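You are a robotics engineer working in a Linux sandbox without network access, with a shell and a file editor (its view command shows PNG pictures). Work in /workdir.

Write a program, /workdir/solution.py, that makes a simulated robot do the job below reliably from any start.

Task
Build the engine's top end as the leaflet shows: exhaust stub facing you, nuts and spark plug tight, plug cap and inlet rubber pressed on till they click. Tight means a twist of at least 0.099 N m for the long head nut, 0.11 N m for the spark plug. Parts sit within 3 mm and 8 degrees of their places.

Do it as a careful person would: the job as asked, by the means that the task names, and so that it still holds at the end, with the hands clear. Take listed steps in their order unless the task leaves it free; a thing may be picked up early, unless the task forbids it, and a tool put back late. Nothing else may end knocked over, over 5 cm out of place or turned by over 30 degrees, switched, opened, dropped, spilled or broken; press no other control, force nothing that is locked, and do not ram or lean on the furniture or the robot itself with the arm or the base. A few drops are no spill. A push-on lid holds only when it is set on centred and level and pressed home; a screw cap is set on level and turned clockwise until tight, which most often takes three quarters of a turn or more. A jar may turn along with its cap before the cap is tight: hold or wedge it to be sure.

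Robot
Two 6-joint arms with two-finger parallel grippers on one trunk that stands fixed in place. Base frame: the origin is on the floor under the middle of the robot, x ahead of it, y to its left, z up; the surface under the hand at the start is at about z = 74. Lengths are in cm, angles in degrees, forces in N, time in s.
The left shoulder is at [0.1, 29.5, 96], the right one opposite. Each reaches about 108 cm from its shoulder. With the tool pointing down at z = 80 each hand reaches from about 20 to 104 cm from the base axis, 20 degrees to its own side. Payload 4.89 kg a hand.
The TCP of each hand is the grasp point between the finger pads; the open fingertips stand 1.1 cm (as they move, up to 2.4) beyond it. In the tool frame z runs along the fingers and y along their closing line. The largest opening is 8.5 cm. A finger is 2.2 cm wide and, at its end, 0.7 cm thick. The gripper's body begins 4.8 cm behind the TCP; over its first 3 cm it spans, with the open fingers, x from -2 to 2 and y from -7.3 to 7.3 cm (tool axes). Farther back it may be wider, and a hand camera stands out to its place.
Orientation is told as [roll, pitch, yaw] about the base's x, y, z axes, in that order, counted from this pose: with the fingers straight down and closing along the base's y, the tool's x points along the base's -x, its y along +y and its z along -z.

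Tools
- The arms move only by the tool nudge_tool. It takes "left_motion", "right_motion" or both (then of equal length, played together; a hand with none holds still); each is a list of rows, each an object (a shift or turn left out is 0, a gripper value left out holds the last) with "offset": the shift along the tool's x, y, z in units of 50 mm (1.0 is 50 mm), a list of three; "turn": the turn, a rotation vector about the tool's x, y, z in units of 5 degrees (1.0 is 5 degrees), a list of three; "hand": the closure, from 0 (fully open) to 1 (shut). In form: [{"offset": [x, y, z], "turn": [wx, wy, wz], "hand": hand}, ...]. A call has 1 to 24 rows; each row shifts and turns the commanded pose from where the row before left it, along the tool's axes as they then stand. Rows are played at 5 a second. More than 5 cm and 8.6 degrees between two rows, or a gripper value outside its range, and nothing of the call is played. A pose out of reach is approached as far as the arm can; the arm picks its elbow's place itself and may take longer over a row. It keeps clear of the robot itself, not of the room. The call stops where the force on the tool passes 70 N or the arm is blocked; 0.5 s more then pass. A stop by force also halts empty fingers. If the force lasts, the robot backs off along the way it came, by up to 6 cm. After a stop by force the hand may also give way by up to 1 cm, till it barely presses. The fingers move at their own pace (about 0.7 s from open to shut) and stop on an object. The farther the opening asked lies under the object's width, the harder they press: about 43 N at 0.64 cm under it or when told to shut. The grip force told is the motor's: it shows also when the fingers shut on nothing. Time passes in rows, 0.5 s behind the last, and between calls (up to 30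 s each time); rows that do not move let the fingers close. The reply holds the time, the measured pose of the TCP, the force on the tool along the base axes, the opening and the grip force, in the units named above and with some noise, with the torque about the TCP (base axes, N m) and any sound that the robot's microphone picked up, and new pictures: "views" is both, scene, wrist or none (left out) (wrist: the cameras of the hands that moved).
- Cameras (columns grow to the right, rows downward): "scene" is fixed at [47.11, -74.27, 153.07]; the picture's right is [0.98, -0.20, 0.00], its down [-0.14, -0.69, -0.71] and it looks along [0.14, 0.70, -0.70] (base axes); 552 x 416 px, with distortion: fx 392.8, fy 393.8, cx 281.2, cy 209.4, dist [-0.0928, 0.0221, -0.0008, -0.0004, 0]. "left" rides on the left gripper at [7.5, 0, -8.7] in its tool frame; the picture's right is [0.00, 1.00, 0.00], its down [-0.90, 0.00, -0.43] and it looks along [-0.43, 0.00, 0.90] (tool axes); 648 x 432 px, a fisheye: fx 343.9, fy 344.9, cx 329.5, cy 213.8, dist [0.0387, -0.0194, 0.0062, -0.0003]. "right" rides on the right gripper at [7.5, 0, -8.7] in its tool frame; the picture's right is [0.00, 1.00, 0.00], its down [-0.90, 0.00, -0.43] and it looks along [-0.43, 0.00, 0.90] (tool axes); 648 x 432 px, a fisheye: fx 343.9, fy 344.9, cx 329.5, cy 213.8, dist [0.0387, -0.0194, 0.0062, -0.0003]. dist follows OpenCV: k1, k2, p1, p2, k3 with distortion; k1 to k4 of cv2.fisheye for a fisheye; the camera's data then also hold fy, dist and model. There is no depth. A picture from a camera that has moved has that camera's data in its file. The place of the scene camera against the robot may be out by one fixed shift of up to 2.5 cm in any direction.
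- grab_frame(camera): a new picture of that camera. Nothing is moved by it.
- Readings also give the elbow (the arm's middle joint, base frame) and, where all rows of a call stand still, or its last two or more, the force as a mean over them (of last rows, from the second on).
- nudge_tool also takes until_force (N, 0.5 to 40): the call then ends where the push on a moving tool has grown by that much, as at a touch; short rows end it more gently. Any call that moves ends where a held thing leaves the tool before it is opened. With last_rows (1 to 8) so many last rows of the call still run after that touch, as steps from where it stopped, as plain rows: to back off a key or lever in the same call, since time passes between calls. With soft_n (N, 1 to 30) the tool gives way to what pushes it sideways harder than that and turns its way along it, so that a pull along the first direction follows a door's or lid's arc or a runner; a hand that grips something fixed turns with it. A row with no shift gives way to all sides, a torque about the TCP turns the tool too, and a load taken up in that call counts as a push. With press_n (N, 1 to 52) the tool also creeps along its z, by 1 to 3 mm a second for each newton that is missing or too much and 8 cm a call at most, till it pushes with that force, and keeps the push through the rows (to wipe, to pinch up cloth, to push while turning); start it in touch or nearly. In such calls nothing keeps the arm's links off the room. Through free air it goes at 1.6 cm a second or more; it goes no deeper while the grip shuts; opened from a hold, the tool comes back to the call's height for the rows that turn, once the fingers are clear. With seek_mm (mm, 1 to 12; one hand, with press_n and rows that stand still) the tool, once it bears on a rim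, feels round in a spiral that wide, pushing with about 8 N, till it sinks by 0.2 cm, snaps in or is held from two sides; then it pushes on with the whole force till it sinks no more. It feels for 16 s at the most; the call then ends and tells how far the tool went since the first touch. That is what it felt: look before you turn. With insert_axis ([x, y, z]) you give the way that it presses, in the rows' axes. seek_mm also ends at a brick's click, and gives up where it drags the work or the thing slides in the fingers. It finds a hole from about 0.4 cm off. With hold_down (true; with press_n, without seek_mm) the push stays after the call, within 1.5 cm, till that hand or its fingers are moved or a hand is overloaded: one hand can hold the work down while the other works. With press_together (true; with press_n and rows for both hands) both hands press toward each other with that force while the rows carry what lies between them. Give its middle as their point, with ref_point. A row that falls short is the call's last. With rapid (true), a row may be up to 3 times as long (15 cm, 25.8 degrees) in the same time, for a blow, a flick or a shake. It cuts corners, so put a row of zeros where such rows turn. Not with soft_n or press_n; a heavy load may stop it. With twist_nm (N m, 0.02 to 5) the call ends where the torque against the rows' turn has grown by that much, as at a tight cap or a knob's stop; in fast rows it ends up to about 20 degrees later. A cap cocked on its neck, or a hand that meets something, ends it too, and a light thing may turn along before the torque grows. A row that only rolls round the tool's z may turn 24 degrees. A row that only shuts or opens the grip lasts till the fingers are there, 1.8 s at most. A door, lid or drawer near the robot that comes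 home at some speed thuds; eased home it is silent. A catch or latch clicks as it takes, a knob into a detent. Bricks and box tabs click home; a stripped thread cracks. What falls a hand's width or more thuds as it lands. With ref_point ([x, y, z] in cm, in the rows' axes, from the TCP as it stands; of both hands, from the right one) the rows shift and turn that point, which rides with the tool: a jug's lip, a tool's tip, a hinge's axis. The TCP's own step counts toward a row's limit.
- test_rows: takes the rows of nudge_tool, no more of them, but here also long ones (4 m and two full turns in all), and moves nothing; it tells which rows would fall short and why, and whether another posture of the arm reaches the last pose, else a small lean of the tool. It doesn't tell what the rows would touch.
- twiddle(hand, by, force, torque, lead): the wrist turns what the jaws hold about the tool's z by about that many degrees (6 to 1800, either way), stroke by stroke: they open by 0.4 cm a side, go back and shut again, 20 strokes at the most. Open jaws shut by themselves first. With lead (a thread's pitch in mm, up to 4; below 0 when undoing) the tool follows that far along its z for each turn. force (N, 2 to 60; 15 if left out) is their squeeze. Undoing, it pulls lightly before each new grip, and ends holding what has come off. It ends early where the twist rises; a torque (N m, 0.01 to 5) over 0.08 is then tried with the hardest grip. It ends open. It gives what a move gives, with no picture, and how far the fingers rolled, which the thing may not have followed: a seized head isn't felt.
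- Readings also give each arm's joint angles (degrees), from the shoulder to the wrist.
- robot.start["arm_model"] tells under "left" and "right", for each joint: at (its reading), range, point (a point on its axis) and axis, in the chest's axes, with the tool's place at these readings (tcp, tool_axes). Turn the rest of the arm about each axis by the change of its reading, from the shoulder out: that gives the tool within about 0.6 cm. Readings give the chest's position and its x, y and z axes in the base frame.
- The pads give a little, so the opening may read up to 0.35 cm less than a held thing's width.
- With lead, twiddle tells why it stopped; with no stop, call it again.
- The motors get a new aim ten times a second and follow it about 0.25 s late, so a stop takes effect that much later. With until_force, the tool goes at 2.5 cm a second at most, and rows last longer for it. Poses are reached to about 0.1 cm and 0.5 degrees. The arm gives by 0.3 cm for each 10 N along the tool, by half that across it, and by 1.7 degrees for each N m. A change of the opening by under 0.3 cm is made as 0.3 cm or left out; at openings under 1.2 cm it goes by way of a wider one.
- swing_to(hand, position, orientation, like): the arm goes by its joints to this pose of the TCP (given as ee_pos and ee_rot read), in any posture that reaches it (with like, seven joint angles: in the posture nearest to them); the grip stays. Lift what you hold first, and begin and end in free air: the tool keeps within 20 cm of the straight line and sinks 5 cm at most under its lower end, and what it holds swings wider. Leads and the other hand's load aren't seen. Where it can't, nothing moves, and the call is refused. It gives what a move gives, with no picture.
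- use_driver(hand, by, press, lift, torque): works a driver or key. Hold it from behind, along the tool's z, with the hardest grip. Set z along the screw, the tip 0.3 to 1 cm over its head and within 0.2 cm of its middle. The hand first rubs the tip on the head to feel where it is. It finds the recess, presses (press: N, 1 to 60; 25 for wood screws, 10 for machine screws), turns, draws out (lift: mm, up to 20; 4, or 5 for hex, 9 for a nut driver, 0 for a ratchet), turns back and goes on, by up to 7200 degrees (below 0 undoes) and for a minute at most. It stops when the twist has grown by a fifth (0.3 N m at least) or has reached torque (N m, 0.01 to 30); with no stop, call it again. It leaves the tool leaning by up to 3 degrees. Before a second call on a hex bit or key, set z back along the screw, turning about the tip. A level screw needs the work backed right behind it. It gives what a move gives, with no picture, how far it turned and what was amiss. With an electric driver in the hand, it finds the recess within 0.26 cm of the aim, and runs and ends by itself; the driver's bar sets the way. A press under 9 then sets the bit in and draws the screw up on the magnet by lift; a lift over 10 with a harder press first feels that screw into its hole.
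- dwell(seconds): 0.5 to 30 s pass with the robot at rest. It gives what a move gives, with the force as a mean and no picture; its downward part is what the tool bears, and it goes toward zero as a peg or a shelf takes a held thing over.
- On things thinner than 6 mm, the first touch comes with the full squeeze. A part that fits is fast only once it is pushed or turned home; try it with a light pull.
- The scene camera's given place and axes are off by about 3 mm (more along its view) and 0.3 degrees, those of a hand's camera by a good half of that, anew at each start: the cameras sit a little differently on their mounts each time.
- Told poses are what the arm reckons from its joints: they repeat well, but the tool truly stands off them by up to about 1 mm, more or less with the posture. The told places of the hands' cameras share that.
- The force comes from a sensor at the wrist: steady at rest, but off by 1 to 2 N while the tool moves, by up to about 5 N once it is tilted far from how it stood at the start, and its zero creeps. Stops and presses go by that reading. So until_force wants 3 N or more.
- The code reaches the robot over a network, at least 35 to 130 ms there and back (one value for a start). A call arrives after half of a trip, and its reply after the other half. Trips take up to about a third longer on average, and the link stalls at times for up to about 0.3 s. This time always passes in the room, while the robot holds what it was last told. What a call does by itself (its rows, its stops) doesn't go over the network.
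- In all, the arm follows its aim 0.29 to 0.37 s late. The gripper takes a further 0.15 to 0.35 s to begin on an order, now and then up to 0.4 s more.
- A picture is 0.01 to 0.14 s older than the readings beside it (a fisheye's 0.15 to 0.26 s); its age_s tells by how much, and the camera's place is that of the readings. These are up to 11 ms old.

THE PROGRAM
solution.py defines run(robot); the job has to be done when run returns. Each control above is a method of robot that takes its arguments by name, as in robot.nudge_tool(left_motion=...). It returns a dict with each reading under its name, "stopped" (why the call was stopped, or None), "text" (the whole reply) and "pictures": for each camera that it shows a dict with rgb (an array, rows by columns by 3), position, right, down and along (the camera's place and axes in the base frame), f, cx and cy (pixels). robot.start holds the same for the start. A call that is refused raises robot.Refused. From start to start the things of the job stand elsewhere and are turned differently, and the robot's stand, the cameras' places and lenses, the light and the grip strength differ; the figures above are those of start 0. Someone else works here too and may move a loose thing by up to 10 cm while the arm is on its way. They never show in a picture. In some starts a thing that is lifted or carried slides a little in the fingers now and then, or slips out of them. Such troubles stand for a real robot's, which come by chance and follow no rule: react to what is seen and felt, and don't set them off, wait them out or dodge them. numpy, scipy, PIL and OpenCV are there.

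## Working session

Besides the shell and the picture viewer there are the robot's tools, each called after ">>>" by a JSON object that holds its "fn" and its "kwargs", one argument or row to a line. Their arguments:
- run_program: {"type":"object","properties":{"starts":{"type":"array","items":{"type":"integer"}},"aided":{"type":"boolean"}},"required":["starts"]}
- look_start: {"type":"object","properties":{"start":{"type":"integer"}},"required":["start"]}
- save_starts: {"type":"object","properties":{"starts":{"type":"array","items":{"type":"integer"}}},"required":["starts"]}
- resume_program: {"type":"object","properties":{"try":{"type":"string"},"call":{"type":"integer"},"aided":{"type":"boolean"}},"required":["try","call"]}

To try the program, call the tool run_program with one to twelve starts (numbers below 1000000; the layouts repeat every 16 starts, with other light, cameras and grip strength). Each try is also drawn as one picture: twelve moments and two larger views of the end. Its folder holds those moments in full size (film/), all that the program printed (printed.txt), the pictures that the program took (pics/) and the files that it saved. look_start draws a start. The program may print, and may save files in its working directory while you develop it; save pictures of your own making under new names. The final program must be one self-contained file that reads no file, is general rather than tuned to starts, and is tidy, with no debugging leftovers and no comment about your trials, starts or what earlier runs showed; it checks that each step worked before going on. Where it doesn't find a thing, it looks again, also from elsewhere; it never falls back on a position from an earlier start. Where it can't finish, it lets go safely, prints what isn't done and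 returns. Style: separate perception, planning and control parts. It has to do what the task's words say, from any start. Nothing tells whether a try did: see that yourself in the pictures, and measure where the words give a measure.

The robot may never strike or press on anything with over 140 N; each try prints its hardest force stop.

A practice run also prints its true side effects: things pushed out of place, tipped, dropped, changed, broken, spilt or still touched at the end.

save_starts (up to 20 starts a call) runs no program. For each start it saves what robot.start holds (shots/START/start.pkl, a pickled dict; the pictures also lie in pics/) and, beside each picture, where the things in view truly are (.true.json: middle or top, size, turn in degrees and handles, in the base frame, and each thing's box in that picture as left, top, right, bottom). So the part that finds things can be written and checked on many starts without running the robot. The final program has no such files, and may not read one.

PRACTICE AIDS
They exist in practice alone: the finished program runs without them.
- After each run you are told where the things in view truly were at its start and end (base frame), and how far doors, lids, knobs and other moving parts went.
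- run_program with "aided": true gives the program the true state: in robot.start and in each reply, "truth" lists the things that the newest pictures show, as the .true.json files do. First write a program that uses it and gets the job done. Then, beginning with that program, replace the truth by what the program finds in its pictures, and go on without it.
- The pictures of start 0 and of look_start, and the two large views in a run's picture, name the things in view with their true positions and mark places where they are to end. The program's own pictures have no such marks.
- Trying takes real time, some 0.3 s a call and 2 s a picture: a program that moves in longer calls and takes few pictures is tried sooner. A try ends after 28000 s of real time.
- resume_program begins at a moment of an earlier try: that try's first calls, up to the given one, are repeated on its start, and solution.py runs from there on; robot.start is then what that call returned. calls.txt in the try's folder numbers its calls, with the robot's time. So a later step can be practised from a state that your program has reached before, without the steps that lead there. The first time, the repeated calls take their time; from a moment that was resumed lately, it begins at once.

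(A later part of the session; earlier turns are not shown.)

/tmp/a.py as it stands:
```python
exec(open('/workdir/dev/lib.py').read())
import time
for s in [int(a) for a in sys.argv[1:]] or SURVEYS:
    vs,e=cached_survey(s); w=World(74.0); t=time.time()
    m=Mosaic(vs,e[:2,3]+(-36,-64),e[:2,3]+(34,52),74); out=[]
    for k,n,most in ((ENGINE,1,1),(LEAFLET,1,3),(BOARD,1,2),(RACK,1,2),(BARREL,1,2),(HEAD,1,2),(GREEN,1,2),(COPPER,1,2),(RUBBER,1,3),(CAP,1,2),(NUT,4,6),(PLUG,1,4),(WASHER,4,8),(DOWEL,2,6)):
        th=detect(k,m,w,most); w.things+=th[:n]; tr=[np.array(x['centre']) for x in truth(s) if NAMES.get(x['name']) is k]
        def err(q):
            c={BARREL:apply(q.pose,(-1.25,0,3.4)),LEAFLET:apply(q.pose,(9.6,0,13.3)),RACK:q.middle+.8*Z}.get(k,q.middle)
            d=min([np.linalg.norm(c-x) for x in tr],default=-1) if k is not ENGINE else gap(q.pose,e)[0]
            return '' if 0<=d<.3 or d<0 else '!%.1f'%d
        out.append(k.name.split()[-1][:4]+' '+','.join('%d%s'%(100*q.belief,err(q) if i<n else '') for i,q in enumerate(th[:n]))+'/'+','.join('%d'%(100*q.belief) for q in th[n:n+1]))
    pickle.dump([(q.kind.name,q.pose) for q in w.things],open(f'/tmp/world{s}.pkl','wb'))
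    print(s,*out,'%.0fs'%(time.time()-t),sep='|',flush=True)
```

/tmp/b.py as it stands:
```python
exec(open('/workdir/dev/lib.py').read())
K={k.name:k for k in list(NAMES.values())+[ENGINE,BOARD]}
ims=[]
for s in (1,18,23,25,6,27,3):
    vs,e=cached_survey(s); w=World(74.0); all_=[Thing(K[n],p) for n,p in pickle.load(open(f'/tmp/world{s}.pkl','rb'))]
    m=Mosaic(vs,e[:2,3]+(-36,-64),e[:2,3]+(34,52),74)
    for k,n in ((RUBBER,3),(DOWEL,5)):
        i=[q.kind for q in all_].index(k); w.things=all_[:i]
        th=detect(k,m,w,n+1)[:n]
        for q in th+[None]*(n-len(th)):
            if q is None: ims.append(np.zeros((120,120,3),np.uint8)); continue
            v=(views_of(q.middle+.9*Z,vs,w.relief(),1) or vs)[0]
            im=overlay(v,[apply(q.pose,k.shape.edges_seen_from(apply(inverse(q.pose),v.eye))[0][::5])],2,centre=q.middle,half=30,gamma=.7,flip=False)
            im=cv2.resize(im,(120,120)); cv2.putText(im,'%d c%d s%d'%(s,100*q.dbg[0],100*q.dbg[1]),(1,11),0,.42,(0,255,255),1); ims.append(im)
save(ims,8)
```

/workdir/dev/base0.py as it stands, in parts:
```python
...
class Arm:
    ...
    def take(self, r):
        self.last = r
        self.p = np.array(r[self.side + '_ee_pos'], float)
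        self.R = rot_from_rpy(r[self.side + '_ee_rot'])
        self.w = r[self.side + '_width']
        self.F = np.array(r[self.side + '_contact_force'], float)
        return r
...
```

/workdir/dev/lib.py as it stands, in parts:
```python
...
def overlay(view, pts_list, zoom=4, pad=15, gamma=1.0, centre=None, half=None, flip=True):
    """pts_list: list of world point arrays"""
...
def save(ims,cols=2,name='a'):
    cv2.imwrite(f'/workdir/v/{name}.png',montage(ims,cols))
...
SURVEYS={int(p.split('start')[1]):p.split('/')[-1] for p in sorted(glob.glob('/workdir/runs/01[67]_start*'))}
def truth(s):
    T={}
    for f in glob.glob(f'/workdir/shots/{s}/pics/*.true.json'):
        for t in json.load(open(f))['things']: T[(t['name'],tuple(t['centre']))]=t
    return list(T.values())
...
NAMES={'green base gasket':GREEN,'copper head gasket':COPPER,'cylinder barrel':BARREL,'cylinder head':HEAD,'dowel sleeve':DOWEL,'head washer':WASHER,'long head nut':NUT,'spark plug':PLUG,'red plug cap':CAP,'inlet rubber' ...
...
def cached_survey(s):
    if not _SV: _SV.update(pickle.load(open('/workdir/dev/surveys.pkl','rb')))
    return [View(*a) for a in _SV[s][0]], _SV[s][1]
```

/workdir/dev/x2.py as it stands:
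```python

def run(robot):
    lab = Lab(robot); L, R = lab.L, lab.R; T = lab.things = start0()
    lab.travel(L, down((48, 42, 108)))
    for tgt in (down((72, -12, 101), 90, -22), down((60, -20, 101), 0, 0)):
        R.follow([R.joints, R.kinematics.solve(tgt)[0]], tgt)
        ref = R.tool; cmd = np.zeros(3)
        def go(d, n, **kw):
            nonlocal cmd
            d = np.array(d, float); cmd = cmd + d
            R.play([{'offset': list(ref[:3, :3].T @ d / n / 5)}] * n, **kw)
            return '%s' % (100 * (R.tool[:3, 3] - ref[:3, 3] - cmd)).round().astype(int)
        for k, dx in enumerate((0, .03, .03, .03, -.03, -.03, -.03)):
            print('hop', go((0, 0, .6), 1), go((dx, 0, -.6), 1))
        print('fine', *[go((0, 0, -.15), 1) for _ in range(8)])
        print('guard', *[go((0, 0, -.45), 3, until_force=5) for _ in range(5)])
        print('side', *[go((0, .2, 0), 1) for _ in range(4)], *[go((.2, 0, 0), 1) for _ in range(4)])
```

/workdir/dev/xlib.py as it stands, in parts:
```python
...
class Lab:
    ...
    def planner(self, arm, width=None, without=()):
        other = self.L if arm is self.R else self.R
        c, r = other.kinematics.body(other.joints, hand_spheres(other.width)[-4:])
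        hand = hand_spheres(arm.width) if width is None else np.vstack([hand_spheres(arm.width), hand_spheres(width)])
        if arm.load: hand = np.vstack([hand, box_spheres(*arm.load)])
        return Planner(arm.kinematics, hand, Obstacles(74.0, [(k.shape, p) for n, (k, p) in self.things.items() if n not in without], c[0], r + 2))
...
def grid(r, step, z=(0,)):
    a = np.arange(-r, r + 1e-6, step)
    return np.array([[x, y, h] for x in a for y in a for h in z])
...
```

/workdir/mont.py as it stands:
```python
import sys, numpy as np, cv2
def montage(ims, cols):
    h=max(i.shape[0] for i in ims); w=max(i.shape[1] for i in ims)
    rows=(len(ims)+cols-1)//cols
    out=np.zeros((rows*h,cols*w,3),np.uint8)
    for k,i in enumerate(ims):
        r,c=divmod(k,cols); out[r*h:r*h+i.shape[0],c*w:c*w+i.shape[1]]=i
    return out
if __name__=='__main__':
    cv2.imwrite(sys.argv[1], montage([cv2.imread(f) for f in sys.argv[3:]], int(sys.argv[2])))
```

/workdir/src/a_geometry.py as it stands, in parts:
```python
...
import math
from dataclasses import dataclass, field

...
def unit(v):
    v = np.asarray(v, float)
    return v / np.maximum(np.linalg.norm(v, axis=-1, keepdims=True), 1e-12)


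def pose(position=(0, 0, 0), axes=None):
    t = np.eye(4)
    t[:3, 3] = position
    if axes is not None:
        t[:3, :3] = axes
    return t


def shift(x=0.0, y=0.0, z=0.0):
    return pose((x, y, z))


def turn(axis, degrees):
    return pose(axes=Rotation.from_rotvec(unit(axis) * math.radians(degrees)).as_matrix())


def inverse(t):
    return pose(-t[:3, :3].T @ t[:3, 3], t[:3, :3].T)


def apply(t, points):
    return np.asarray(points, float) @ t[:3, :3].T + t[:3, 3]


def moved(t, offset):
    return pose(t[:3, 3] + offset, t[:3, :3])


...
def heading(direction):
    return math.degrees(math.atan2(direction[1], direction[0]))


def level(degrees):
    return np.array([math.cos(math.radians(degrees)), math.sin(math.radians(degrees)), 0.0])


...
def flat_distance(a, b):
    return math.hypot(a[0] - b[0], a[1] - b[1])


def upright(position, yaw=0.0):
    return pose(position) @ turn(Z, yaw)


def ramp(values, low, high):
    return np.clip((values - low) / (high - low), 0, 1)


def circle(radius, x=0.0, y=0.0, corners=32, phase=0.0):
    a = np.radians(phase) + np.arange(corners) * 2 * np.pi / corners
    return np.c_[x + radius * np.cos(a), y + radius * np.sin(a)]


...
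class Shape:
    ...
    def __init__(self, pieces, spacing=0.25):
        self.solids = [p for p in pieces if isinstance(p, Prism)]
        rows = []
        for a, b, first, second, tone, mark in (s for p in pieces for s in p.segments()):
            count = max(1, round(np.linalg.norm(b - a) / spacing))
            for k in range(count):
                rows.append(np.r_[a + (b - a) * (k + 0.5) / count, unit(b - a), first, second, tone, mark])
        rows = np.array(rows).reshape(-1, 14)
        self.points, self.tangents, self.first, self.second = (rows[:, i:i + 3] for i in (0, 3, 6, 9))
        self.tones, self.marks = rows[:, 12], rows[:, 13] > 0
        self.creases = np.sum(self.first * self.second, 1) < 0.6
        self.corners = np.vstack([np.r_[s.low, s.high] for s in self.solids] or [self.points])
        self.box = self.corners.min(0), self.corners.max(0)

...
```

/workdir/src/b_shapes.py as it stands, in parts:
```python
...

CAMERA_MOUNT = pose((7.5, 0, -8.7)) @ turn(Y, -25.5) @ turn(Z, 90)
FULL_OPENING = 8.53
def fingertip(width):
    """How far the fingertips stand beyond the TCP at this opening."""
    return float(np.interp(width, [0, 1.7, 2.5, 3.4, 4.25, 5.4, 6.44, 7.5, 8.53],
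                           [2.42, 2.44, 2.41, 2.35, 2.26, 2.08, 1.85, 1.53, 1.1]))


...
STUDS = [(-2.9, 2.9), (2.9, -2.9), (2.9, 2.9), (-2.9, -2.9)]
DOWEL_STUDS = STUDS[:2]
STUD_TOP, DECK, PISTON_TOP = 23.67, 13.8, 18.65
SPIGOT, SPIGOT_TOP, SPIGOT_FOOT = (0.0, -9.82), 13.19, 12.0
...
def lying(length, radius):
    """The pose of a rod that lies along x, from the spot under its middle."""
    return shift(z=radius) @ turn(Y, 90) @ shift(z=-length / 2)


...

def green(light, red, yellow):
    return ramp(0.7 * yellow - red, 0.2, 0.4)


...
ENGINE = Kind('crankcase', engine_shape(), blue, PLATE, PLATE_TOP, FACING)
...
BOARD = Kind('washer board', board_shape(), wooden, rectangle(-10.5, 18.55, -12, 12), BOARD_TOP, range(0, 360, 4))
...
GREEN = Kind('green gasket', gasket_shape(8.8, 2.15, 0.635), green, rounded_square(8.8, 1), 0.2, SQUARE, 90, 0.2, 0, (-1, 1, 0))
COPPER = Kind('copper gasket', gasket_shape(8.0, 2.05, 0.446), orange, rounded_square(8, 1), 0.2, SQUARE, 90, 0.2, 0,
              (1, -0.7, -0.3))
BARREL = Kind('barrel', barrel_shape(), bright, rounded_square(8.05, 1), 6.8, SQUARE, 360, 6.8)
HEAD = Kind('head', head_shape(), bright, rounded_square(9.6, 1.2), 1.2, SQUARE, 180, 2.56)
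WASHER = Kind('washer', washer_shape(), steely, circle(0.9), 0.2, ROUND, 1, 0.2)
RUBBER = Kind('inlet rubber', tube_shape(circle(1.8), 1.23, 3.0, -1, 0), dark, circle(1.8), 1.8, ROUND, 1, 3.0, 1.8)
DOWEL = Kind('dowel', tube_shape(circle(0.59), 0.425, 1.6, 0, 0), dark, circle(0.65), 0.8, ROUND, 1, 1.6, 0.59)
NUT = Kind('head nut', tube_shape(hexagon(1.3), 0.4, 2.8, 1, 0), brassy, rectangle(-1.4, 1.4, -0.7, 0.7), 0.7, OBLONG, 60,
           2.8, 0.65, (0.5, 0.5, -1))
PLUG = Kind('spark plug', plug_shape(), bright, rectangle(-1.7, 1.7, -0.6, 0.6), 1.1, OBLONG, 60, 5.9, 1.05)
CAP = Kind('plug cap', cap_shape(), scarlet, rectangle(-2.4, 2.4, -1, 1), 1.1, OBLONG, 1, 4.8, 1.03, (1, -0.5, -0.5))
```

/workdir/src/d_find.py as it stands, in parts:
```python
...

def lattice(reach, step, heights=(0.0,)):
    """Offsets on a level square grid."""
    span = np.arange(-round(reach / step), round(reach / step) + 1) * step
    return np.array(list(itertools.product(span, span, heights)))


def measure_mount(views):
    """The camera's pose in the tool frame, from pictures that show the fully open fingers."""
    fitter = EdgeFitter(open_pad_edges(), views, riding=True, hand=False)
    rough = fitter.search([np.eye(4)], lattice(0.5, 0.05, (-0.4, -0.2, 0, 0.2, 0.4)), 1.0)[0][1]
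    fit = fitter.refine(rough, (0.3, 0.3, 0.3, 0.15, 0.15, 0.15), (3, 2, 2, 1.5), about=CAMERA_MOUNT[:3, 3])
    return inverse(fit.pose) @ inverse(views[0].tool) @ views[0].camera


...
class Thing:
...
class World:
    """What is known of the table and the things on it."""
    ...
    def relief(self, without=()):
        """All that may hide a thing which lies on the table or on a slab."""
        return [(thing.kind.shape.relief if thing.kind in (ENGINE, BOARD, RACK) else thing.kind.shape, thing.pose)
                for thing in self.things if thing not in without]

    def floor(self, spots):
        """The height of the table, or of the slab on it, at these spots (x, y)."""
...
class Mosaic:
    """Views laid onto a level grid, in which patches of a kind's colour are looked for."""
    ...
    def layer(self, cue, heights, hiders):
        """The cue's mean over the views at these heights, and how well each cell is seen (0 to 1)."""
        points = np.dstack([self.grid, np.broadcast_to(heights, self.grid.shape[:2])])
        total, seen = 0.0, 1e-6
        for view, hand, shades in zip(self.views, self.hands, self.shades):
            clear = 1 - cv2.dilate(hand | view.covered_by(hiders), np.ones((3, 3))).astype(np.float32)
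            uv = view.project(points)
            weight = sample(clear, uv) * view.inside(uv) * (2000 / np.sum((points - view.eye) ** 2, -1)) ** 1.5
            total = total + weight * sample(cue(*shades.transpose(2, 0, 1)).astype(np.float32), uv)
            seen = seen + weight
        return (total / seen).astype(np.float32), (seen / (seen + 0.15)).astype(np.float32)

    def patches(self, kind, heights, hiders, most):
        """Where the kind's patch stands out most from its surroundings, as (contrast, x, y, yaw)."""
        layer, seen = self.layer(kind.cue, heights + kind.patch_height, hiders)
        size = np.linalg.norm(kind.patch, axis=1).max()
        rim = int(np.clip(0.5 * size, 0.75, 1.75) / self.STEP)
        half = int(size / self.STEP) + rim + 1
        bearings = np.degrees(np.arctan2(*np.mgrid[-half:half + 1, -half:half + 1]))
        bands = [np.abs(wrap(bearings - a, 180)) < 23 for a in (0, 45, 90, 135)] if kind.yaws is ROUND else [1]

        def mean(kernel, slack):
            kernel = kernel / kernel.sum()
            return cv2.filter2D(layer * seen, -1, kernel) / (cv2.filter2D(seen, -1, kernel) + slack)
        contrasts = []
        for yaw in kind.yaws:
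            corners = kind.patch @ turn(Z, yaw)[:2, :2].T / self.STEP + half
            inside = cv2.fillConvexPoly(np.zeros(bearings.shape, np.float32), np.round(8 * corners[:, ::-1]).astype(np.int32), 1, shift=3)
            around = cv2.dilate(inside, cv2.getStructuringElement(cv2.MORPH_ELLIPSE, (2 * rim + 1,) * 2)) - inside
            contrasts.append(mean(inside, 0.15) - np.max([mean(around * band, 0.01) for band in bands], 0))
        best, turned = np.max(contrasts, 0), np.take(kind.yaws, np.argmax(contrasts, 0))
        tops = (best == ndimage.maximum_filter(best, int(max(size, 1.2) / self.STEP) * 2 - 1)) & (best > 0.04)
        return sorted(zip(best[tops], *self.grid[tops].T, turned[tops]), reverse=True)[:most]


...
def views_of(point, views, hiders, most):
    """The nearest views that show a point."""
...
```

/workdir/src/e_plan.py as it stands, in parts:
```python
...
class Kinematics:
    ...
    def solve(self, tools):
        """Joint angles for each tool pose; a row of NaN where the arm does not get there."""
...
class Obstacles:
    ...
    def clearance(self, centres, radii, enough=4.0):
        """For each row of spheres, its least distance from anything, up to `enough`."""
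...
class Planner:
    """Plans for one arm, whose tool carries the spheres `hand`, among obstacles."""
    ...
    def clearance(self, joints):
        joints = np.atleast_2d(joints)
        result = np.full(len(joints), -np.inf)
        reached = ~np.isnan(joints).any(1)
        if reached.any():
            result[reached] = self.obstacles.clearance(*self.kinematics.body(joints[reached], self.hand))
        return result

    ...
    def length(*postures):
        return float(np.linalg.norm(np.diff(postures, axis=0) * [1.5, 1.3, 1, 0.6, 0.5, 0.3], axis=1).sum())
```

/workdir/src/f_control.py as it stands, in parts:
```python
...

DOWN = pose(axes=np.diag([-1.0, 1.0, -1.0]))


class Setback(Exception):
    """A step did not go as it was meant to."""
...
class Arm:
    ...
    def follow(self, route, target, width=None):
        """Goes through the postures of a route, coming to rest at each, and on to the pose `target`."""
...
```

View /workdir/v/a.png

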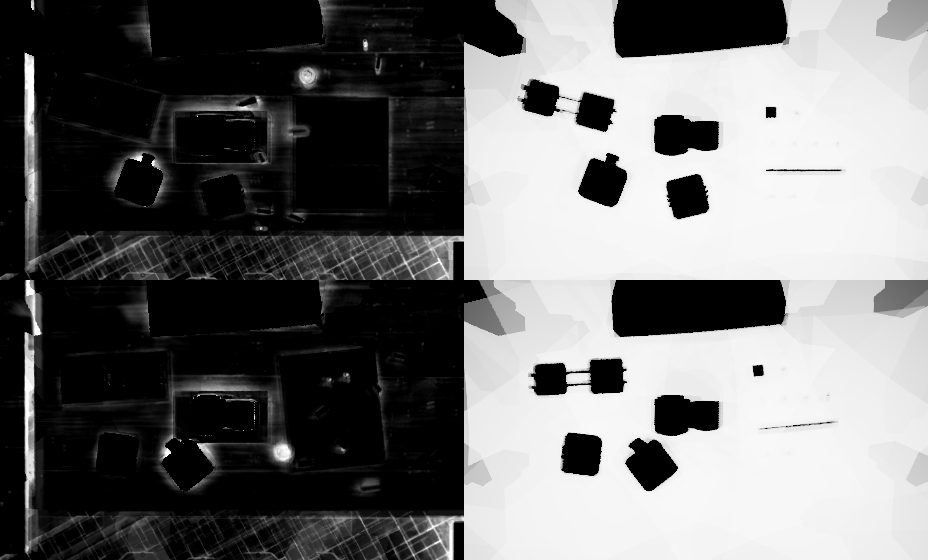

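```bash
cd /workdir; python3 - <<'E'
s=open('src/d_find.py').read()
s=s.replace('''        rim = int(np.clip(0.5 * size, 0.75, 1.75) / self.STEP)
        half = int(size / self.STEP) + rim + 1
''','''        moat = round(0.45 * kind.radius / self.STEP)
        rim = moat + int(np.clip(0.6 * size, 0.75, 1.75) / self.STEP)
        half = int(size / self.STEP) + rim + 1
''')
s=s.replace('''            around = cv2.dilate(inside, cv2.getStructuringElement(cv2.MORPH_ELLIPSE, (2 * rim + 1,) * 2)) - inside
''','''            away = ndimage.distance_transform_edt(1 - inside)
            around = ((away > moat + 0.2) & (away < rim + 0.2)).astype(np.float32)
''')
open('src/d_find.py','w').write(s)
E
sed -i 's/(RUBBER,1,3)/(RUBBER,1,4)/' /tmp/a.py
export OMP_NUM_THREADS=1; (python3 /tmp/a.py 14 5 1 10 12 16 18 > /tmp/o1 2>&1 &  python3 /tmp/a.py 20 23 25 27 3 6 8 >/tmp/o2 2>&1; wait); cat /tmp/o1 /tmp/o2 | cut -d'|' -f1,10-; python3 /tmp/b.py
```

```text
14|rubb 56/5|cap 59/|nut 53,51,51,51/4|plug 39/24|wash 45,43,41,41/7|dowe 22,21/14|40s
5|rubb 59/8|cap 56/|nut 43,41,31,29/4|plug 42/|wash 31,31,31,30/7|dowe 26!26.2,25/18|41s
1|rubb 48/6|cap 65/|nut 47,43,42!21.9,39/5|plug 45/7|wash 28,27,26,20/7|dowe 27,26/|38s
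10|rubb 52/4|cap 69/|nut 54,50,47,46/6|plug 46/16|wash 35,32,30,30/7|dowe 28,23/10|33s
12|rubb 58/5|cap 60/|nut 52,44,43,41/13|plug 41/16|wash 42,39,38,38/7|dowe 32,25/13|40s
16|rubb 50/4|cap 58/|nut 47,43,41,40/4|plug 37/17|wash 33,33,28,26/6|dowe 29,21/11|42s
18|rubb 41/6|cap 62/|nut 48,48,45,40/5|plug 46/13|wash 32,31,28,27/7|dowe 22,14!27.8/11|42s
20|rubb 46/7|cap 48!0.5/|nut 48,43,42,37/5|plug 41/16|wash 27,26,24,23/5|dowe 32!0.3,19!0.3/17|40s
23|rubb 44/10|cap 65/|nut 44,43,43,38/5|plug 43/16|wash 32,29,27,27/7|dowe 38!0.4,22/7|39s
25|rubb 39/5|cap 64/|nut 52,47,46,41/5|plug 23/19|wash 33,32,31,29/5|dowe 34!0.4,27/11|39s
27|rubb 47/4|cap 52/|nut 47,40,39,18!15.6/8|plug 35/|wash 31,30,29,28/7|dowe 29,22/14|32s
3|rubb 48/4|cap 66/|nut 54,49,46,45/3|plug 42/14|wash 29,28,25,24/5|dowe 28,23/11|38s
6|rubb 61/7|cap 57!0.4/|nut 52,48,47,38/3|plug 50/17|wash 40,39,37,37/7|dowe 20,16!0.3/11|40s
8|rubb 63/10|cap 66/|nut 50,48,46,44/4|plug 44/16|wash 30,27,27,23/11|dowe 34,29/20|42s
```

View /workdir/v/a.png

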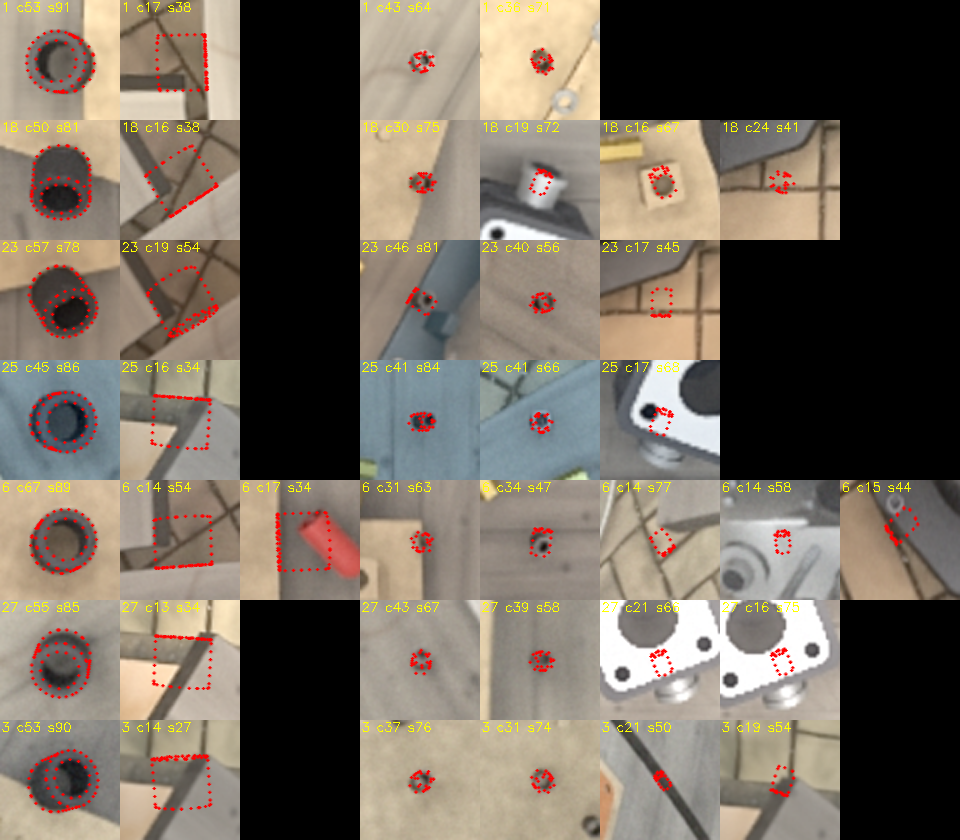

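```bash
cd /workdir; cat > /tmp/c.py <<'E'
exec(open('/workdir/dev/lib.py').read())
K={k.name:k for k in list(NAMES.values())+[ENGINE,BOARD]}
ims=[]
for s in (18,5):
    vs,e=cached_survey(s); w=World(74.0); all_=[Thing(K[n],p) for n,p in pickle.load(open(f'/tmp/world{s}.pkl','rb'))]
    c=np.array([67.1,-6.7,74.6]) if s==18 else all_[-2].middle; print(c-e[:3,3])
    w.things=all_[:-2]
    for v in (views_of(c+.5*Z,vs,w.relief(),5)+vs)[:5]: ims.append(cv2.resize(overlay(v,[c[None]],4,centre=c,half=22,gamma=.7,flip=False),(176,176)))
save(ims,5)
E
python3 /tmp/c.py
```

```text
[-7.414 -9.649  0.69 ]
[-15.897  23.729   0.677]
```

View /workdir/v/a.png

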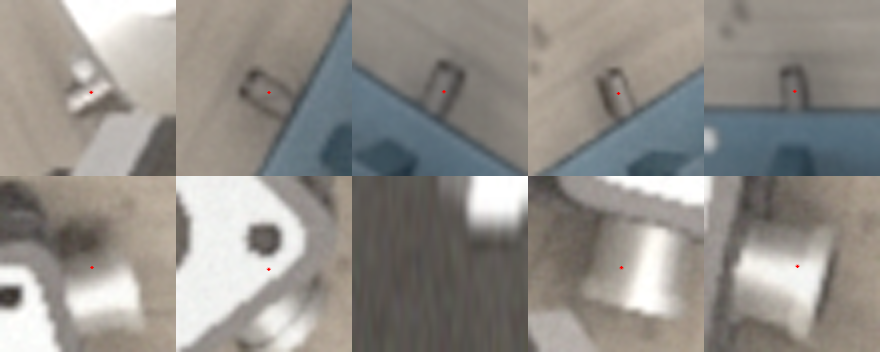

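```bash
cd /workdir; python3 - <<'E'
s=open('src/b_shapes.py').read()
s=s.replace('''def green(light''','''def speck(light, red, yellow):
    dents = cv2.morphologyEx(light, cv2.MORPH_BLACKHAT, cv2.getStructuringElement(cv2.MORPH_ELLIPSE, (17, 17)))
    return ramp(cv2.dilate(dents, np.ones((3, 3))), 0.1, 0.7) * ramp(yellow, -0.32, -0.18)


def green(light''')
s=s.replace("1.6, 0, 0), dark, circle(0.65), 0.8","1.6, 0, 0), speck, circle(0.7), 0.7")
open('src/b_shapes.py','w').write(s)
s=open('src/d_find.py').read()
s=s.replace("(seen / (seen + 0.15))","(seen / (seen + 0.3))")
open('src/d_find.py','w').write(s)
E
cat > /tmp/d.py <<'E'
exec(open('/workdir/dev/lib.py').read())
K={k.name:k for k in list(NAMES.values())+[ENGINE,BOARD]}
for s in SURVEYS:
    vs,e=cached_survey(s); w=World(74.0); all_=[Thing(K[n],p) for n,p in pickle.load(open(f'/tmp/world{s}.pkl','rb'))]
    m=Mosaic(vs,e[:2,3]+(-36,-64),e[:2,3]+(34,52),74); w.things=all_[:-2]
    tr=[np.array(x['centre']) for x in truth(s) if NAMES.get(x['name']) is DOWEL]
    p=m.patches(DOWEL,w.floor(m.grid),w.relief(),6)
    print(s,' '.join('%d'%(100*q[0])+('*' if any(flat_distance(q[1:],c)<1 for c in tr) else '(%.0f,%.0f)'%(q[1]-e[0,3],q[2]-e[1,3])) for q in p))
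E
python3 /tmp/d.py
```

```text
14 58* 55* 34(5,-28) 21(-36,13) 20(-21,-27) 19(10,-11)
5 57* 49* 33(-17,23) 29(10,-23) 18(4,-10) 18(-36,8)
1 62* 58* 36(-17,18) 26(-36,-53) 25(3,-19) 24(-14,18)
10 61* 51* 20(16,44) 17(-36,-32) 16(18,-54) 15(-34,46)
12 55* 50* 28(-5,-16) 21(16,44) 19(-36,-32) 19(10,-32)
16 58* 52* 37(12,-29) 21(10,-8) 19(-34,44) 16(7,31)
18 40* 30(14,-34) 26(-32,-58) 25* 19(-2,-50) 19(22,43)
20 53* 51* 28(7,-46) 17(-34,46) 17(-16,19) 17(-15,22)
23 57* 41* 30(16,44) 26(-32,-58) 22(32,43) 21(7,-24)
25 55* 45* 34(-6,14) 31(-20,-23) 18(16,44) 17(2,-21)
27 51* 46* 32(8,-22) 23(16,44) 21(-10,15) 20(34,44)
3 52* 48* 28(16,44) 23(-32,-58) 22(22,43) 20(-34,46)
6 56* 42* 28(16,44) 25(12,10) 22(-36,47) 21(6,-21)
8 49* 42* 36(-18,13) 20(-36,-32) 17(22,43) 16(-18,16)
```

```bash
cd /workdir; grep -n "rubber\|set_width\|press_n" dev/x1.py | cut -c1-220 | head -24; grep -n "xpick\|g = \|press_n" dev/x2.py dev/x3.py | cut -c1-220; grep -h "snap\|grip\|left the" runs/00[789]_start0/printed.txt | cut -c1-330 | head -12; grep -h "seek" runs/01[24]_start0/printed.txt | cut -c1-400 | head -3
```

```text
9:    # rubber
10:    k, p = T['rubber']
17:        say('grip', R, R.set_width(w))
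18:    hold = inverse(R.tool) @ p; del T['rubber']; R.load = k, hold
34:        r = R.play([{}] * 8, press_n=f); say(f'press{f}', R, r); print('   bottom z', (R.tool @ hold)[2, 3] - 74)
37:    say('open', R, R.set_width(5.5)); R.load = None
40:    T['rubber'] = k, p
48:        say('grip', R, R.set_width(0.9))
61:            r = R.play([{}] * 4, press_n=8, seek_mm=3, insert_axis=list(R.tool[:3, :3].T @ -Z)); say('seek', R, r); print('   bottom z', (R.tool @ hold)[2, 3] - 74)
63:        say('open', R, R.set_width(2.4)); R.load = None
64:        R.slide(moved(R.tool, 6 * Z)); R.set_width(8.53)
67:    lab.travel(R, down((52, -25, 100), 0, 0)); R.set_width(1.3)
dev/x3.py:7:        g = er @ shift(*stud, DECK + 0.85) @ turn(Z, yaw) @ DOWN @ turn(Y, -22) @ shift(x=-0.5, z=-2.43)
dev/x3.py:12:            say(f'press{f}', R, R.play([{}] * 6, press_n=f, insert_axis=list(R.tool[:3, :3].T @ -Z))); print('    sunk', g[2, 3] - R.tool[2, 3])
dev/x3.py:17:    g = turn(Z, 0) @ shift(0, -3.125, -0.25) @ DOWN @ shift(z=-2.41)
dev/x3.py:18:    k, hold = xpick(lab, L, 'green', g, 3.8, (2.1, 1.8, 1.5, 0))
grip t23.6 [ 62.46 -16.1   77.5 ] w3.56 F [ 1.   0.2 -0.2] T [-0.03  0.16  0.01] g 1.3 right joints allow a turn about the tool's z of: [160.0, -180.0]
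grip t25.4 [ 62.47 -16.07  77.46] w3.35 F [ 0.6 -0.5 -0.4] T [0.07 0.09 0.01] g 3.1 right joints allow a turn about the tool's z of: [160.0, -180.0] | stopped in row 2 (right hand): the held thing left the tool; the commanded pose is now the measured one
press10 t60.4 [69.43 -6.79 89.46] w3.56 F [-0.7  2.   9.9] T [-0.02  0.05  0.  ] g 15.5 right joints allow a turn about the tool's z of: [240.0, -100.0] | heard: snap
grip t95.1 [ 45.88 -21.74  77.17] w1.12 F [ 0.1 -0.3 -0.6] T [0.05 0.02 0.03] g 21.9 right joints allow a turn about the tool's z of: [160.0, -180.0]
grip t145.2 [ 77.46 -27.06  78.02] w1.12 F [-2.  -0.5  1.3] T [ 0.06 -0.15  0.07] g 21.9 right joints allow a turn about the tool's z of: [170.0, -170.0]
seek t321.4 [69.41  6.47 95.67] w2.77 F [ 0.2 -0.8 -1.1] T [ 0.36  0.15 -0.03] g 42.5 the left tool went since the first touch: [-0.05, 0.14, -0.87] | stopped in row 4 (left hand): it sank and bears again, or is held from two sides; the commanded pose is now the measured one
seek t340.4 [69.42  6.46 95.61] w2.77 F [12.4 -6.1 -0.9] T [ 0.31 -0.01  0.44] g 43.0 the left tool went since the first touch: [-0.04, -0.01, -0.02]
seek t345.6 [69.69  6.35 95.63] w2.77 F [ 0.1  0.  -4.6] T [ 0.24 -0.01  0.02] g 43.4 the left tool went since the first touch: [0.28, -0.1, 0.0] | stopped in row 4 (left hand): it sank and bears again, or is held from two sides; the commanded pose is now the measured one
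```

```bash
cd /workdir; sed -n 12,22p dev/x1.py | cut -c1-200; grep -h "grip\|lift\|press\|lower\|bottom" runs/007_start0/printed.txt | cut -c1-150 | head -14
```

```text
    lab.travel(R, moved(p @ g, 5 * Z)); say('pre', R)
    p = fit(k, [keep('rub', R.look())], p)
    p = pose(p[:3, 3] * [1, 1, 0] + [0, 0, 74])
    R.slide(moved(p @ g, 1.5 * Z), width=5.5); say('down', R, R.slide(p @ g, 0.5, until_force=6)); say('at', R); print(p @ g)
    for w in (3.5, 3.2):
        say('grip', R, R.set_width(w))
    hold = inverse(R.tool) @ p; del T['rubber']; R.load = k, hold
    R.slide(moved(R.tool, 6 * Z)); 
    hold = fit(k, [keep('rub_hand', R.look())], hold, (.3, .05, .1, 1, 3, 0), riding=True)
    e = T['engine'][1]
    goal = e @ shift(*SPIGOT, SPIGOT_TOP) @ turn(Z, 90)
grip t23.6 [ 62.46 -16.1   77.5 ] w3.56 F [ 1.   0.2 -0.2] T [-0.03  0.16  0.01] g 1.3 right joints allow a turn about the tool's z of: [160.0, -180.0
grip t25.4 [ 62.47 -16.07  77.46] w3.35 F [ 0.6 -0.5 -0.4] T [0.07 0.09 0.01] g 3.1 right joints allow a turn about the tool's z of: [160.0, -180.0] |
   bottom z 13.166678102100917
   bottom z 12.636853856155696
   bottom z 12.21702817840324
   bottom z 12.066853856155703
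   bottom z 12.066853856155703
   bottom z 12.066678102100923
   bottom z 12.066853856155703
   bottom z 12.066853856155703
press10 t60.4 [69.43 -6.79 89.46] w3.56 F [-0.7  2.   9.9] T [-0.02  0.05  0.  ] g 15.5 right joints allow a turn about the tool's z of: [240.0, -100.
   bottom z 11.967214573983497
press20 t62.8 [69.43 -6.81 88.73] w3.56 F [-2.4 -1.1 16.5] T [-0.01  0.14 -0.05] g 19.2 right joints allow a turn about the tool's z of: [240.0, -100.
   bottom z 11.237792172339454
```

```bash
cd /workdir; git init -q 2>/dev/null; printf 'runs\nshots\nv\npics\nstart0\n*.pkl\n' > .gitignore; git add -A >/dev/null 2>&1; git commit -qm wip >/dev/null 2>&1
mv src/e_sight.py src/e_plan2_sight.py; mv src/e_plan.py src/e_plan1.py
cat >> src/b_shapes.py <<'E'


@dataclass(frozen=True, eq=False)
class Place:
    """Where a part belongs on the crankcase. The heights are those of the part's foot."""
    kind: Kind
    spot: tuple
    entry: float     # here it meets what guides it
    release: float   # here it is let go
    seat: float      # here it is home

    @property
    def home(self):
        return shift(*self.spot, self.seat)


MIDDLE = (0.0, 0.0)
LEAFLET_STEPS = [Place(RUBBER, SPIGOT, SPIGOT_TOP, SPIGOT_FOOT, SPIGOT_FOOT),
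                 *(Place(DOWEL, stud, STUD_TOP, 14.7, 13.3) for stud in DOWEL_STUDS),
                 Place(GREEN, MIDDLE, STUD_TOP, PISTON_TOP + 0.45, DECK),
                 Place(BARREL, MIDDLE, STUD_TOP, 14.0, 14.0),
                 Place(COPPER, MIDDLE, STUD_TOP, 21.15, 20.8),
                 Place(HEAD, MIDDLE, STUD_TOP, 21.0, 21.0),
                 *(Place(WASHER, stud, STUD_TOP, 22.75, 22.2) for stud in STUDS),
                 *(Place(NUT, stud, STUD_TOP, 23.1, 22.4) for stud in STUDS),
                 Place(PLUG, MIDDLE, 23.56, 23.0, 22.36),
                 Place(CAP, MIDDLE, 28.26, 25.0, 25.0)]
E
cat > src/e_plan3_grasp.py <<'E'


# ======================================================================================
# Planning: how to take a part, set it in its place and turn it
# ======================================================================================

@dataclass(frozen=True)
class Handle:
    """Where the fingers close on a part that stands upright."""
    width: float          # what the jaws close on
    height: float         # the spot between the pads ...
    depth: float          # ... and how far below it the fingers may reach
    leans: tuple          # how the fingers may lean about their closing line
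    aside: float = 0.0    # a part with a bore is taken by its wall, this far from its middle
    bare: float = 0.0     # taken from the side, this much of its foot stays clear of the fingers
    squeeze: float = 0.0  # the opening asked for


HANDLES = {RUBBER: Handle(3.56, 2.1, 0.9, (0, 15, 30), bare=0.6, squeeze=3.15),
           DOWEL: Handle(1.12, 1.1, 0.85, (24, 32, 0), bare=-0.3),
           GREEN: Handle(2.23, 0.1, 0.3, (0,), aside=3.27),
           BARREL: Handle(2.77, 6.2, 0.9, (0, 10), aside=3.42),
           COPPER: Handle(1.94, 0.1, 0.27, (0,), aside=3.03),
           HEAD: Handle(2.81, 2.05, 0.62, (0, 10, 20)),
           WASHER: Handle(1.6, 0.1, 0.27, (0,)),
           NUT: Handle(1.4, 2.1, 1.1, (0, 15, 30), bare=0.75),
           PLUG: Handle(1.12, 4.0, 1.1, (0, 15, 30), bare=2.9),
           CAP: Handle(2.0, 3.3, 1.3, (0, 15, 30), bare=1.5)}


@dataclass
class Grip:
    part: np.ndarray        # the part's pose, or one that looks the same
    tool: np.ndarray
    width: float
    cost: float
    direct: bool = True     # whether the part can go to its place in this grip
    opening: float = 0.0
    back: np.ndarray = None  # the direction from which the hand comes

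    @property
    def hold(self):
        return inverse(self.tool) @ self.part


def pinch(frame, lean, depth, width):
    """The tool closing along the frame's y on its origin, the lowest corner of the fingers `depth` below that."""
    sine, cosine = math.sin(math.radians(abs(lean))), math.cos(math.radians(lean))
    beside = min(1.1, 0.5 * depth / max(sine, 1e-6))
    beyond = (depth - beside * sine) / cosine
    return frame @ DOWN @ turn(Y, lean) @ shift(x=math.copysign(1.1 - beside, lean), z=beyond - fingertip(width))


def both_ways(leans):
    return sorted({sign * lean for lean in leans for sign in (-1, 1)})


def standing_grips(kind, part, floor):
    handle = HANDLES[kind]
    depth = handle.depth if kind.radius else min(handle.depth, max(part[2, 3] - floor, 0) + handle.height - 0.02)
    step = 90 if handle.aside else 180 if kind is HEAD else 15
    for yaw, side, lean in itertools.product(range(0, 360, step), both_ways([handle.aside]), both_ways(handle.leans)):
        frame = part @ turn(Z, yaw) @ shift(0, side, handle.height)
        cost = 0.1 * handle.leans.index(abs(lean)) + 0.05 * (lean < 0) + 2 * abs(frame[2, 1])
        yield Grip(part, pinch(frame, lean, depth, handle.width), handle.width, cost)


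def lying_grips(kind, part):
    """Grips from the side that lean toward the part's top, and grips by its ends, which only serve to move it."""
    handle, axis = HANDLES[kind], part[:3, 2]
    depth = min(kind.radius - 0.12, 1.3)
    for roll, sense, lean in itertools.product((0, -20, 20), (-1, 1), (30, 40, 20, 10, 50)):
        frame = pose(part[:3, 3], np.c_[sense * axis, unit(np.cross(Z, sense * axis)), unit(Z - axis[2] * axis)])
        tool = pinch(frame @ turn(X, roll), sense * lean, depth, handle.width)
        corners = apply(inverse(part) @ tool, [(x, 0, fingertip(handle.width)) for x in (-1.1, 1.1)])
        cost = abs(roll) / 50 + abs(lean - 33) / 60 + 0.35 * (sense > 0)
        yield Grip(part, moved(tool, (handle.bare - corners[:, 2].min()) * axis), handle.width, cost)
    for sense, lean in itertools.product((-1, 1), both_ways((0, 15, 30, 45))):
        across = unit(np.cross(sense * axis, Z))
        frame = pose(part[:3, 3] + kind.height / 2 * axis, np.c_[across, sense * axis, np.cross(across, sense * axis)])
        yield Grip(part, pinch(frame, lean, depth, kind.height), kind.height, 1 + abs(lean) / 100, direct=False)


def grips_of(thing, floor):
    """The ways to take a thing, the best first. A plain tube may go on with either end."""
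    kind, parts = thing.kind, [thing.pose]
    if kind in (RUBBER, DOWEL, NUT):
        parts.append(thing.pose @ shift(z=kind.height) @ turn(X, 180))
    grips = []
    for part in parts:
        if part[2, 2] > 0.7:
            grips += standing_grips(kind, part, floor)
        elif part[2, 2] > -0.7:
            grips += lying_grips(kind, part)
    return sorted(grips, key=lambda grip: grip.cost)


def way_out(tool, back, length=5.0):
    """Tool poses that rise a little and then draw back."""
    return [moved(tool, offset) for offset in (0 * Z, 0.5 * Z, *(0.8 * Z + k * length * back for k in (0, 0.3, 0.6, 1)))]


def rooms_along(planner, ways):
    """The clearance at each pose of some ways of equal length; minus infinity where the joints can't follow."""
    ways = np.asarray(ways)
    joints = planner.kinematics.solve(ways).reshape(*ways.shape[:2], -1)
    with np.errstate(invalid='ignore'):
        joints[~(np.abs(np.diff(joints, axis=1)).max((1, 2)) < 60)] = np.nan
    return planner.clearance(joints.reshape(-1, 6)).reshape(ways.shape[:2]), joints


def strain(joints):
    """A cost for a posture in which the arm is nearly stretched out."""
    return max(0.0, 1 - joints[2] / 40)


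def clear_grips(planner_for, grips, joints):
    """Those of the grips that the hand can come to, each with its opening and way, the best first.

    planner_for(widths, small) gives a planner for these openings among the large things, or among the small ones.
    """
    found = []
    for width, play in itertools.product({grip.width for grip in grips}, (1.4, 0.8)):
        options = [replace(grip, opening=min(width + play, FULL_OPENING), back=back) for grip in grips if grip.width == width
                   for back in ([Z] if grip.tool[2, 2] < -0.99 else [Z, -grip.tool[:3, 2]])]
        ways = [way_out(grip.tool, grip.back) for grip in options]
        rooms, postures = rooms_along(planner_for((width, options[0].opening), False), ways)
        good = np.flatnonzero(rooms.min(1) > -0.06)
        if len(good):
            crowding = rooms_along(planner_for((options[0].opening,), True), np.take(ways, good, 0))[0].min(1)
            for i, beside in zip(good, crowding):
                options[i].cost += (2 * max(0, 0.5 - rooms[i, 1:].min()) + 0.5 * (rooms[i, 0] < 0) + 0.3 * (play < 1)
                                    + 1.5 * ramp(-beside, -0.4, 0.2) + 0.5 * strain(postures[i, 0])
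                                    + Planner.length(joints, postures[i, -1]) / 1500)
                found.append(options[i])
    return sorted(found, key=lambda grip: grip.cost)


@dataclass
class Setting:
    frame: np.ndarray   # the part's pose on the crankcase, at height 0
    opening: float
    back: np.ndarray
    cost: float

    def tool(self, engine, height, hold):
        return moved(engine @ self.frame, height * Z) @ inverse(hold)


HOVER = 2.0


def settings_for(planner_for, place, engine, hold, width, joints):
    """The ways in which a held part can be lowered into its place and let go, the best first."""
    kind = place.kind
    tips = [(0, 0)] + [(way, lean) for lean in {WASHER: (6, 12), COPPER: (3,), GREEN: (3,)}.get(kind, ()) for way in range(-45, 46, 45)]
    frames = [(shift(*place.spot) @ turn(level(way + 270), lean) @ turn(Z, yaw), lean / 12)
              for way, lean in tips for yaw in np.arange(0, 360, 15 if kind.period < 90 else kind.period)]
    opening = width + (1.3 if HANDLES[kind].aside or kind is RUBBER else 0.9)
    options, ways = [], []
    for frame, cost in frames:
        setting = Setting(frame, opening, Z, cost)
        down = [setting.tool(engine, height, hold) for height in np.linspace(place.entry + HOVER, place.release, 5)]
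        for back in [Z] + ([-down[-1][:3, 2]] if kind.radius else []):
            options.append(replace(setting, back=back))
            ways.append(down + [moved(down[-1], k * back) for k in (1.5, 3, 5)])
    rooms, postures = rooms_along(planner_for((width, opening), False), ways)
    found = []
    for setting, room, posture in zip(options, rooms, postures):
        if room.min() > -0.06:
            setting.cost += (2 * max(0, 0.5 - room.min()) + 0.1 * max(0, 1.5 - room[-1]) + 0.5 * strain(posture[0])
                             + Planner.length(joints, posture[0]) / 1000)
            found.append(setting)
    return sorted(found, key=lambda setting: setting.cost)


def rests_in_hand(kind, hold, spot):
    """Poses in which a held part could be set down at a spot, with the hand above it."""
    along = hold[:3, :3].T @ Z
    if along[2] < -0.8 and kind is not PLUG:
        return [upright(spot, yaw) for yaw in range(0, 360, 30)]
    level_line = hold[:3, :3].T @ Y
    roll = heading(along) if abs(level_line[2]) > 0.7 else heading(np.cross(level_line, Z) * np.sign(np.cross(level_line, Z) @ along))
    return [upright(spot, yaw) @ lying(kind.height, kind.radius) @ turn(Z, -roll) for yaw in range(0, 360, 30)]


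@dataclass
class Stroke:
    """The way of the fingers round a screwed part: from `start`, clockwise by `sweep`."""
    grip: np.ndarray
    start: float
    sweep: float
    cost: float

    def tool(self, foot, angle):
        return foot @ turn(Z, self.start - angle) @ self.grip


def strokes_for(planner, foot, travel, height, depth, width, joints):
    """The strokes that can turn a part whose foot is at `foot` and will sink by `travel`, the best first."""
    options = [Stroke(pinch(shift(z=height), lean, depth, width), start, sweep, abs(lean) / 40 + (120 - sweep) / 60)
               for lean in both_ways((0, 14, 22, 30)) for sweep in (120, 60) for start in range(0, 360, 15)]
    ways = [[stroke.tool(moved(foot, -travel * Z), share * stroke.sweep) for share in np.linspace(0, 1, 9)]
            + [stroke.tool(foot, share * stroke.sweep) for share in np.linspace(1, 0, 5)]
            + [moved(stroke.tool(foot, 0), k * Z) for k in (2, 4.5)] for stroke in options]
    rooms, postures = rooms_along(planner, ways)
    found = []
    for stroke, room, posture in zip(options, rooms, postures):
        if room.min() > 0.0:
            stroke.cost += (2 * max(0, 0.4 - room.min()) + 1.5 * max(map(strain, posture[:14]))
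                            + Planner.length(joints, posture[-1]) / 1000)
            found.append(stroke)
    return sorted(found, key=lambda stroke: stroke.cost)


def load_spheres(kind, hold):
    """Spheres in the tool frame that cover a held part."""
    low, high = kind.shape.box
    radius = min(0.7, kind.height / 2 + 0.2)
    spans = [np.linspace(a + 0.5 * radius, b - 0.5 * radius, math.ceil((b - a) / 2.4) + 1) for a, b in zip(low, high)]
    points = apply(hold, list(itertools.product(*spans)))
    return np.c_[points, np.full(len(points), radius)]
E
python3 - <<'E'
s=open('src/a_geometry.py').read()
s=s.replace("from dataclasses import dataclass, field","from dataclasses import dataclass, replace")
s=s.replace('''def circle(radius''','''def lattice(reach, step, heights=(0.0,)):
    """Offsets on a level square grid."""
    span = np.arange(-round(reach / step), round(reach / step) + 1) * step
    return np.array(list(itertools.product(span, span, heights)))


def circle(radius''',1)
s=s.replace('''        rows = np.array(rows).reshape(-1, 14)
''','''        self.rows = rows = np.array(rows).reshape(-1, 14)
''')
open('src/a_geometry.py','w').write(s)
s=open('src/d_find.py').read()
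a=s.index('def lattice'); b=s.index('def measure_mount')
s=s[:a]+s[b:]
open('src/d_find.py','w').write(s)
s=open('src/f_control.py').read()
s=s.replace("DOWN = pose(axes=np.diag([-1.0, 1.0, -1.0]))\n\n\n","")
open('src/f_control.py','w').write(s)
s=open('src/b_shapes.py').read()
s=s.replace("CAMERA_MOUNT = ","DOWN = pose(axes=np.diag([-1.0, 1.0, -1.0]))\nCAMERA_MOUNT = ",1)
open('src/b_shapes.py','w').write(s)
E
sed -n 150,185p src/a_geometry.py | head -5
```

```text
                yield self.high[i], self.high[j], self.up, side, self.tone, False
            if 'b' in self.edges:
                yield self.low[i], self.low[j], -self.up, side, self.tone, False
            if 's' in self.edges:
                yield self.low[i], self.high[i], self.sides[i - 1], side, self.tone, False
```

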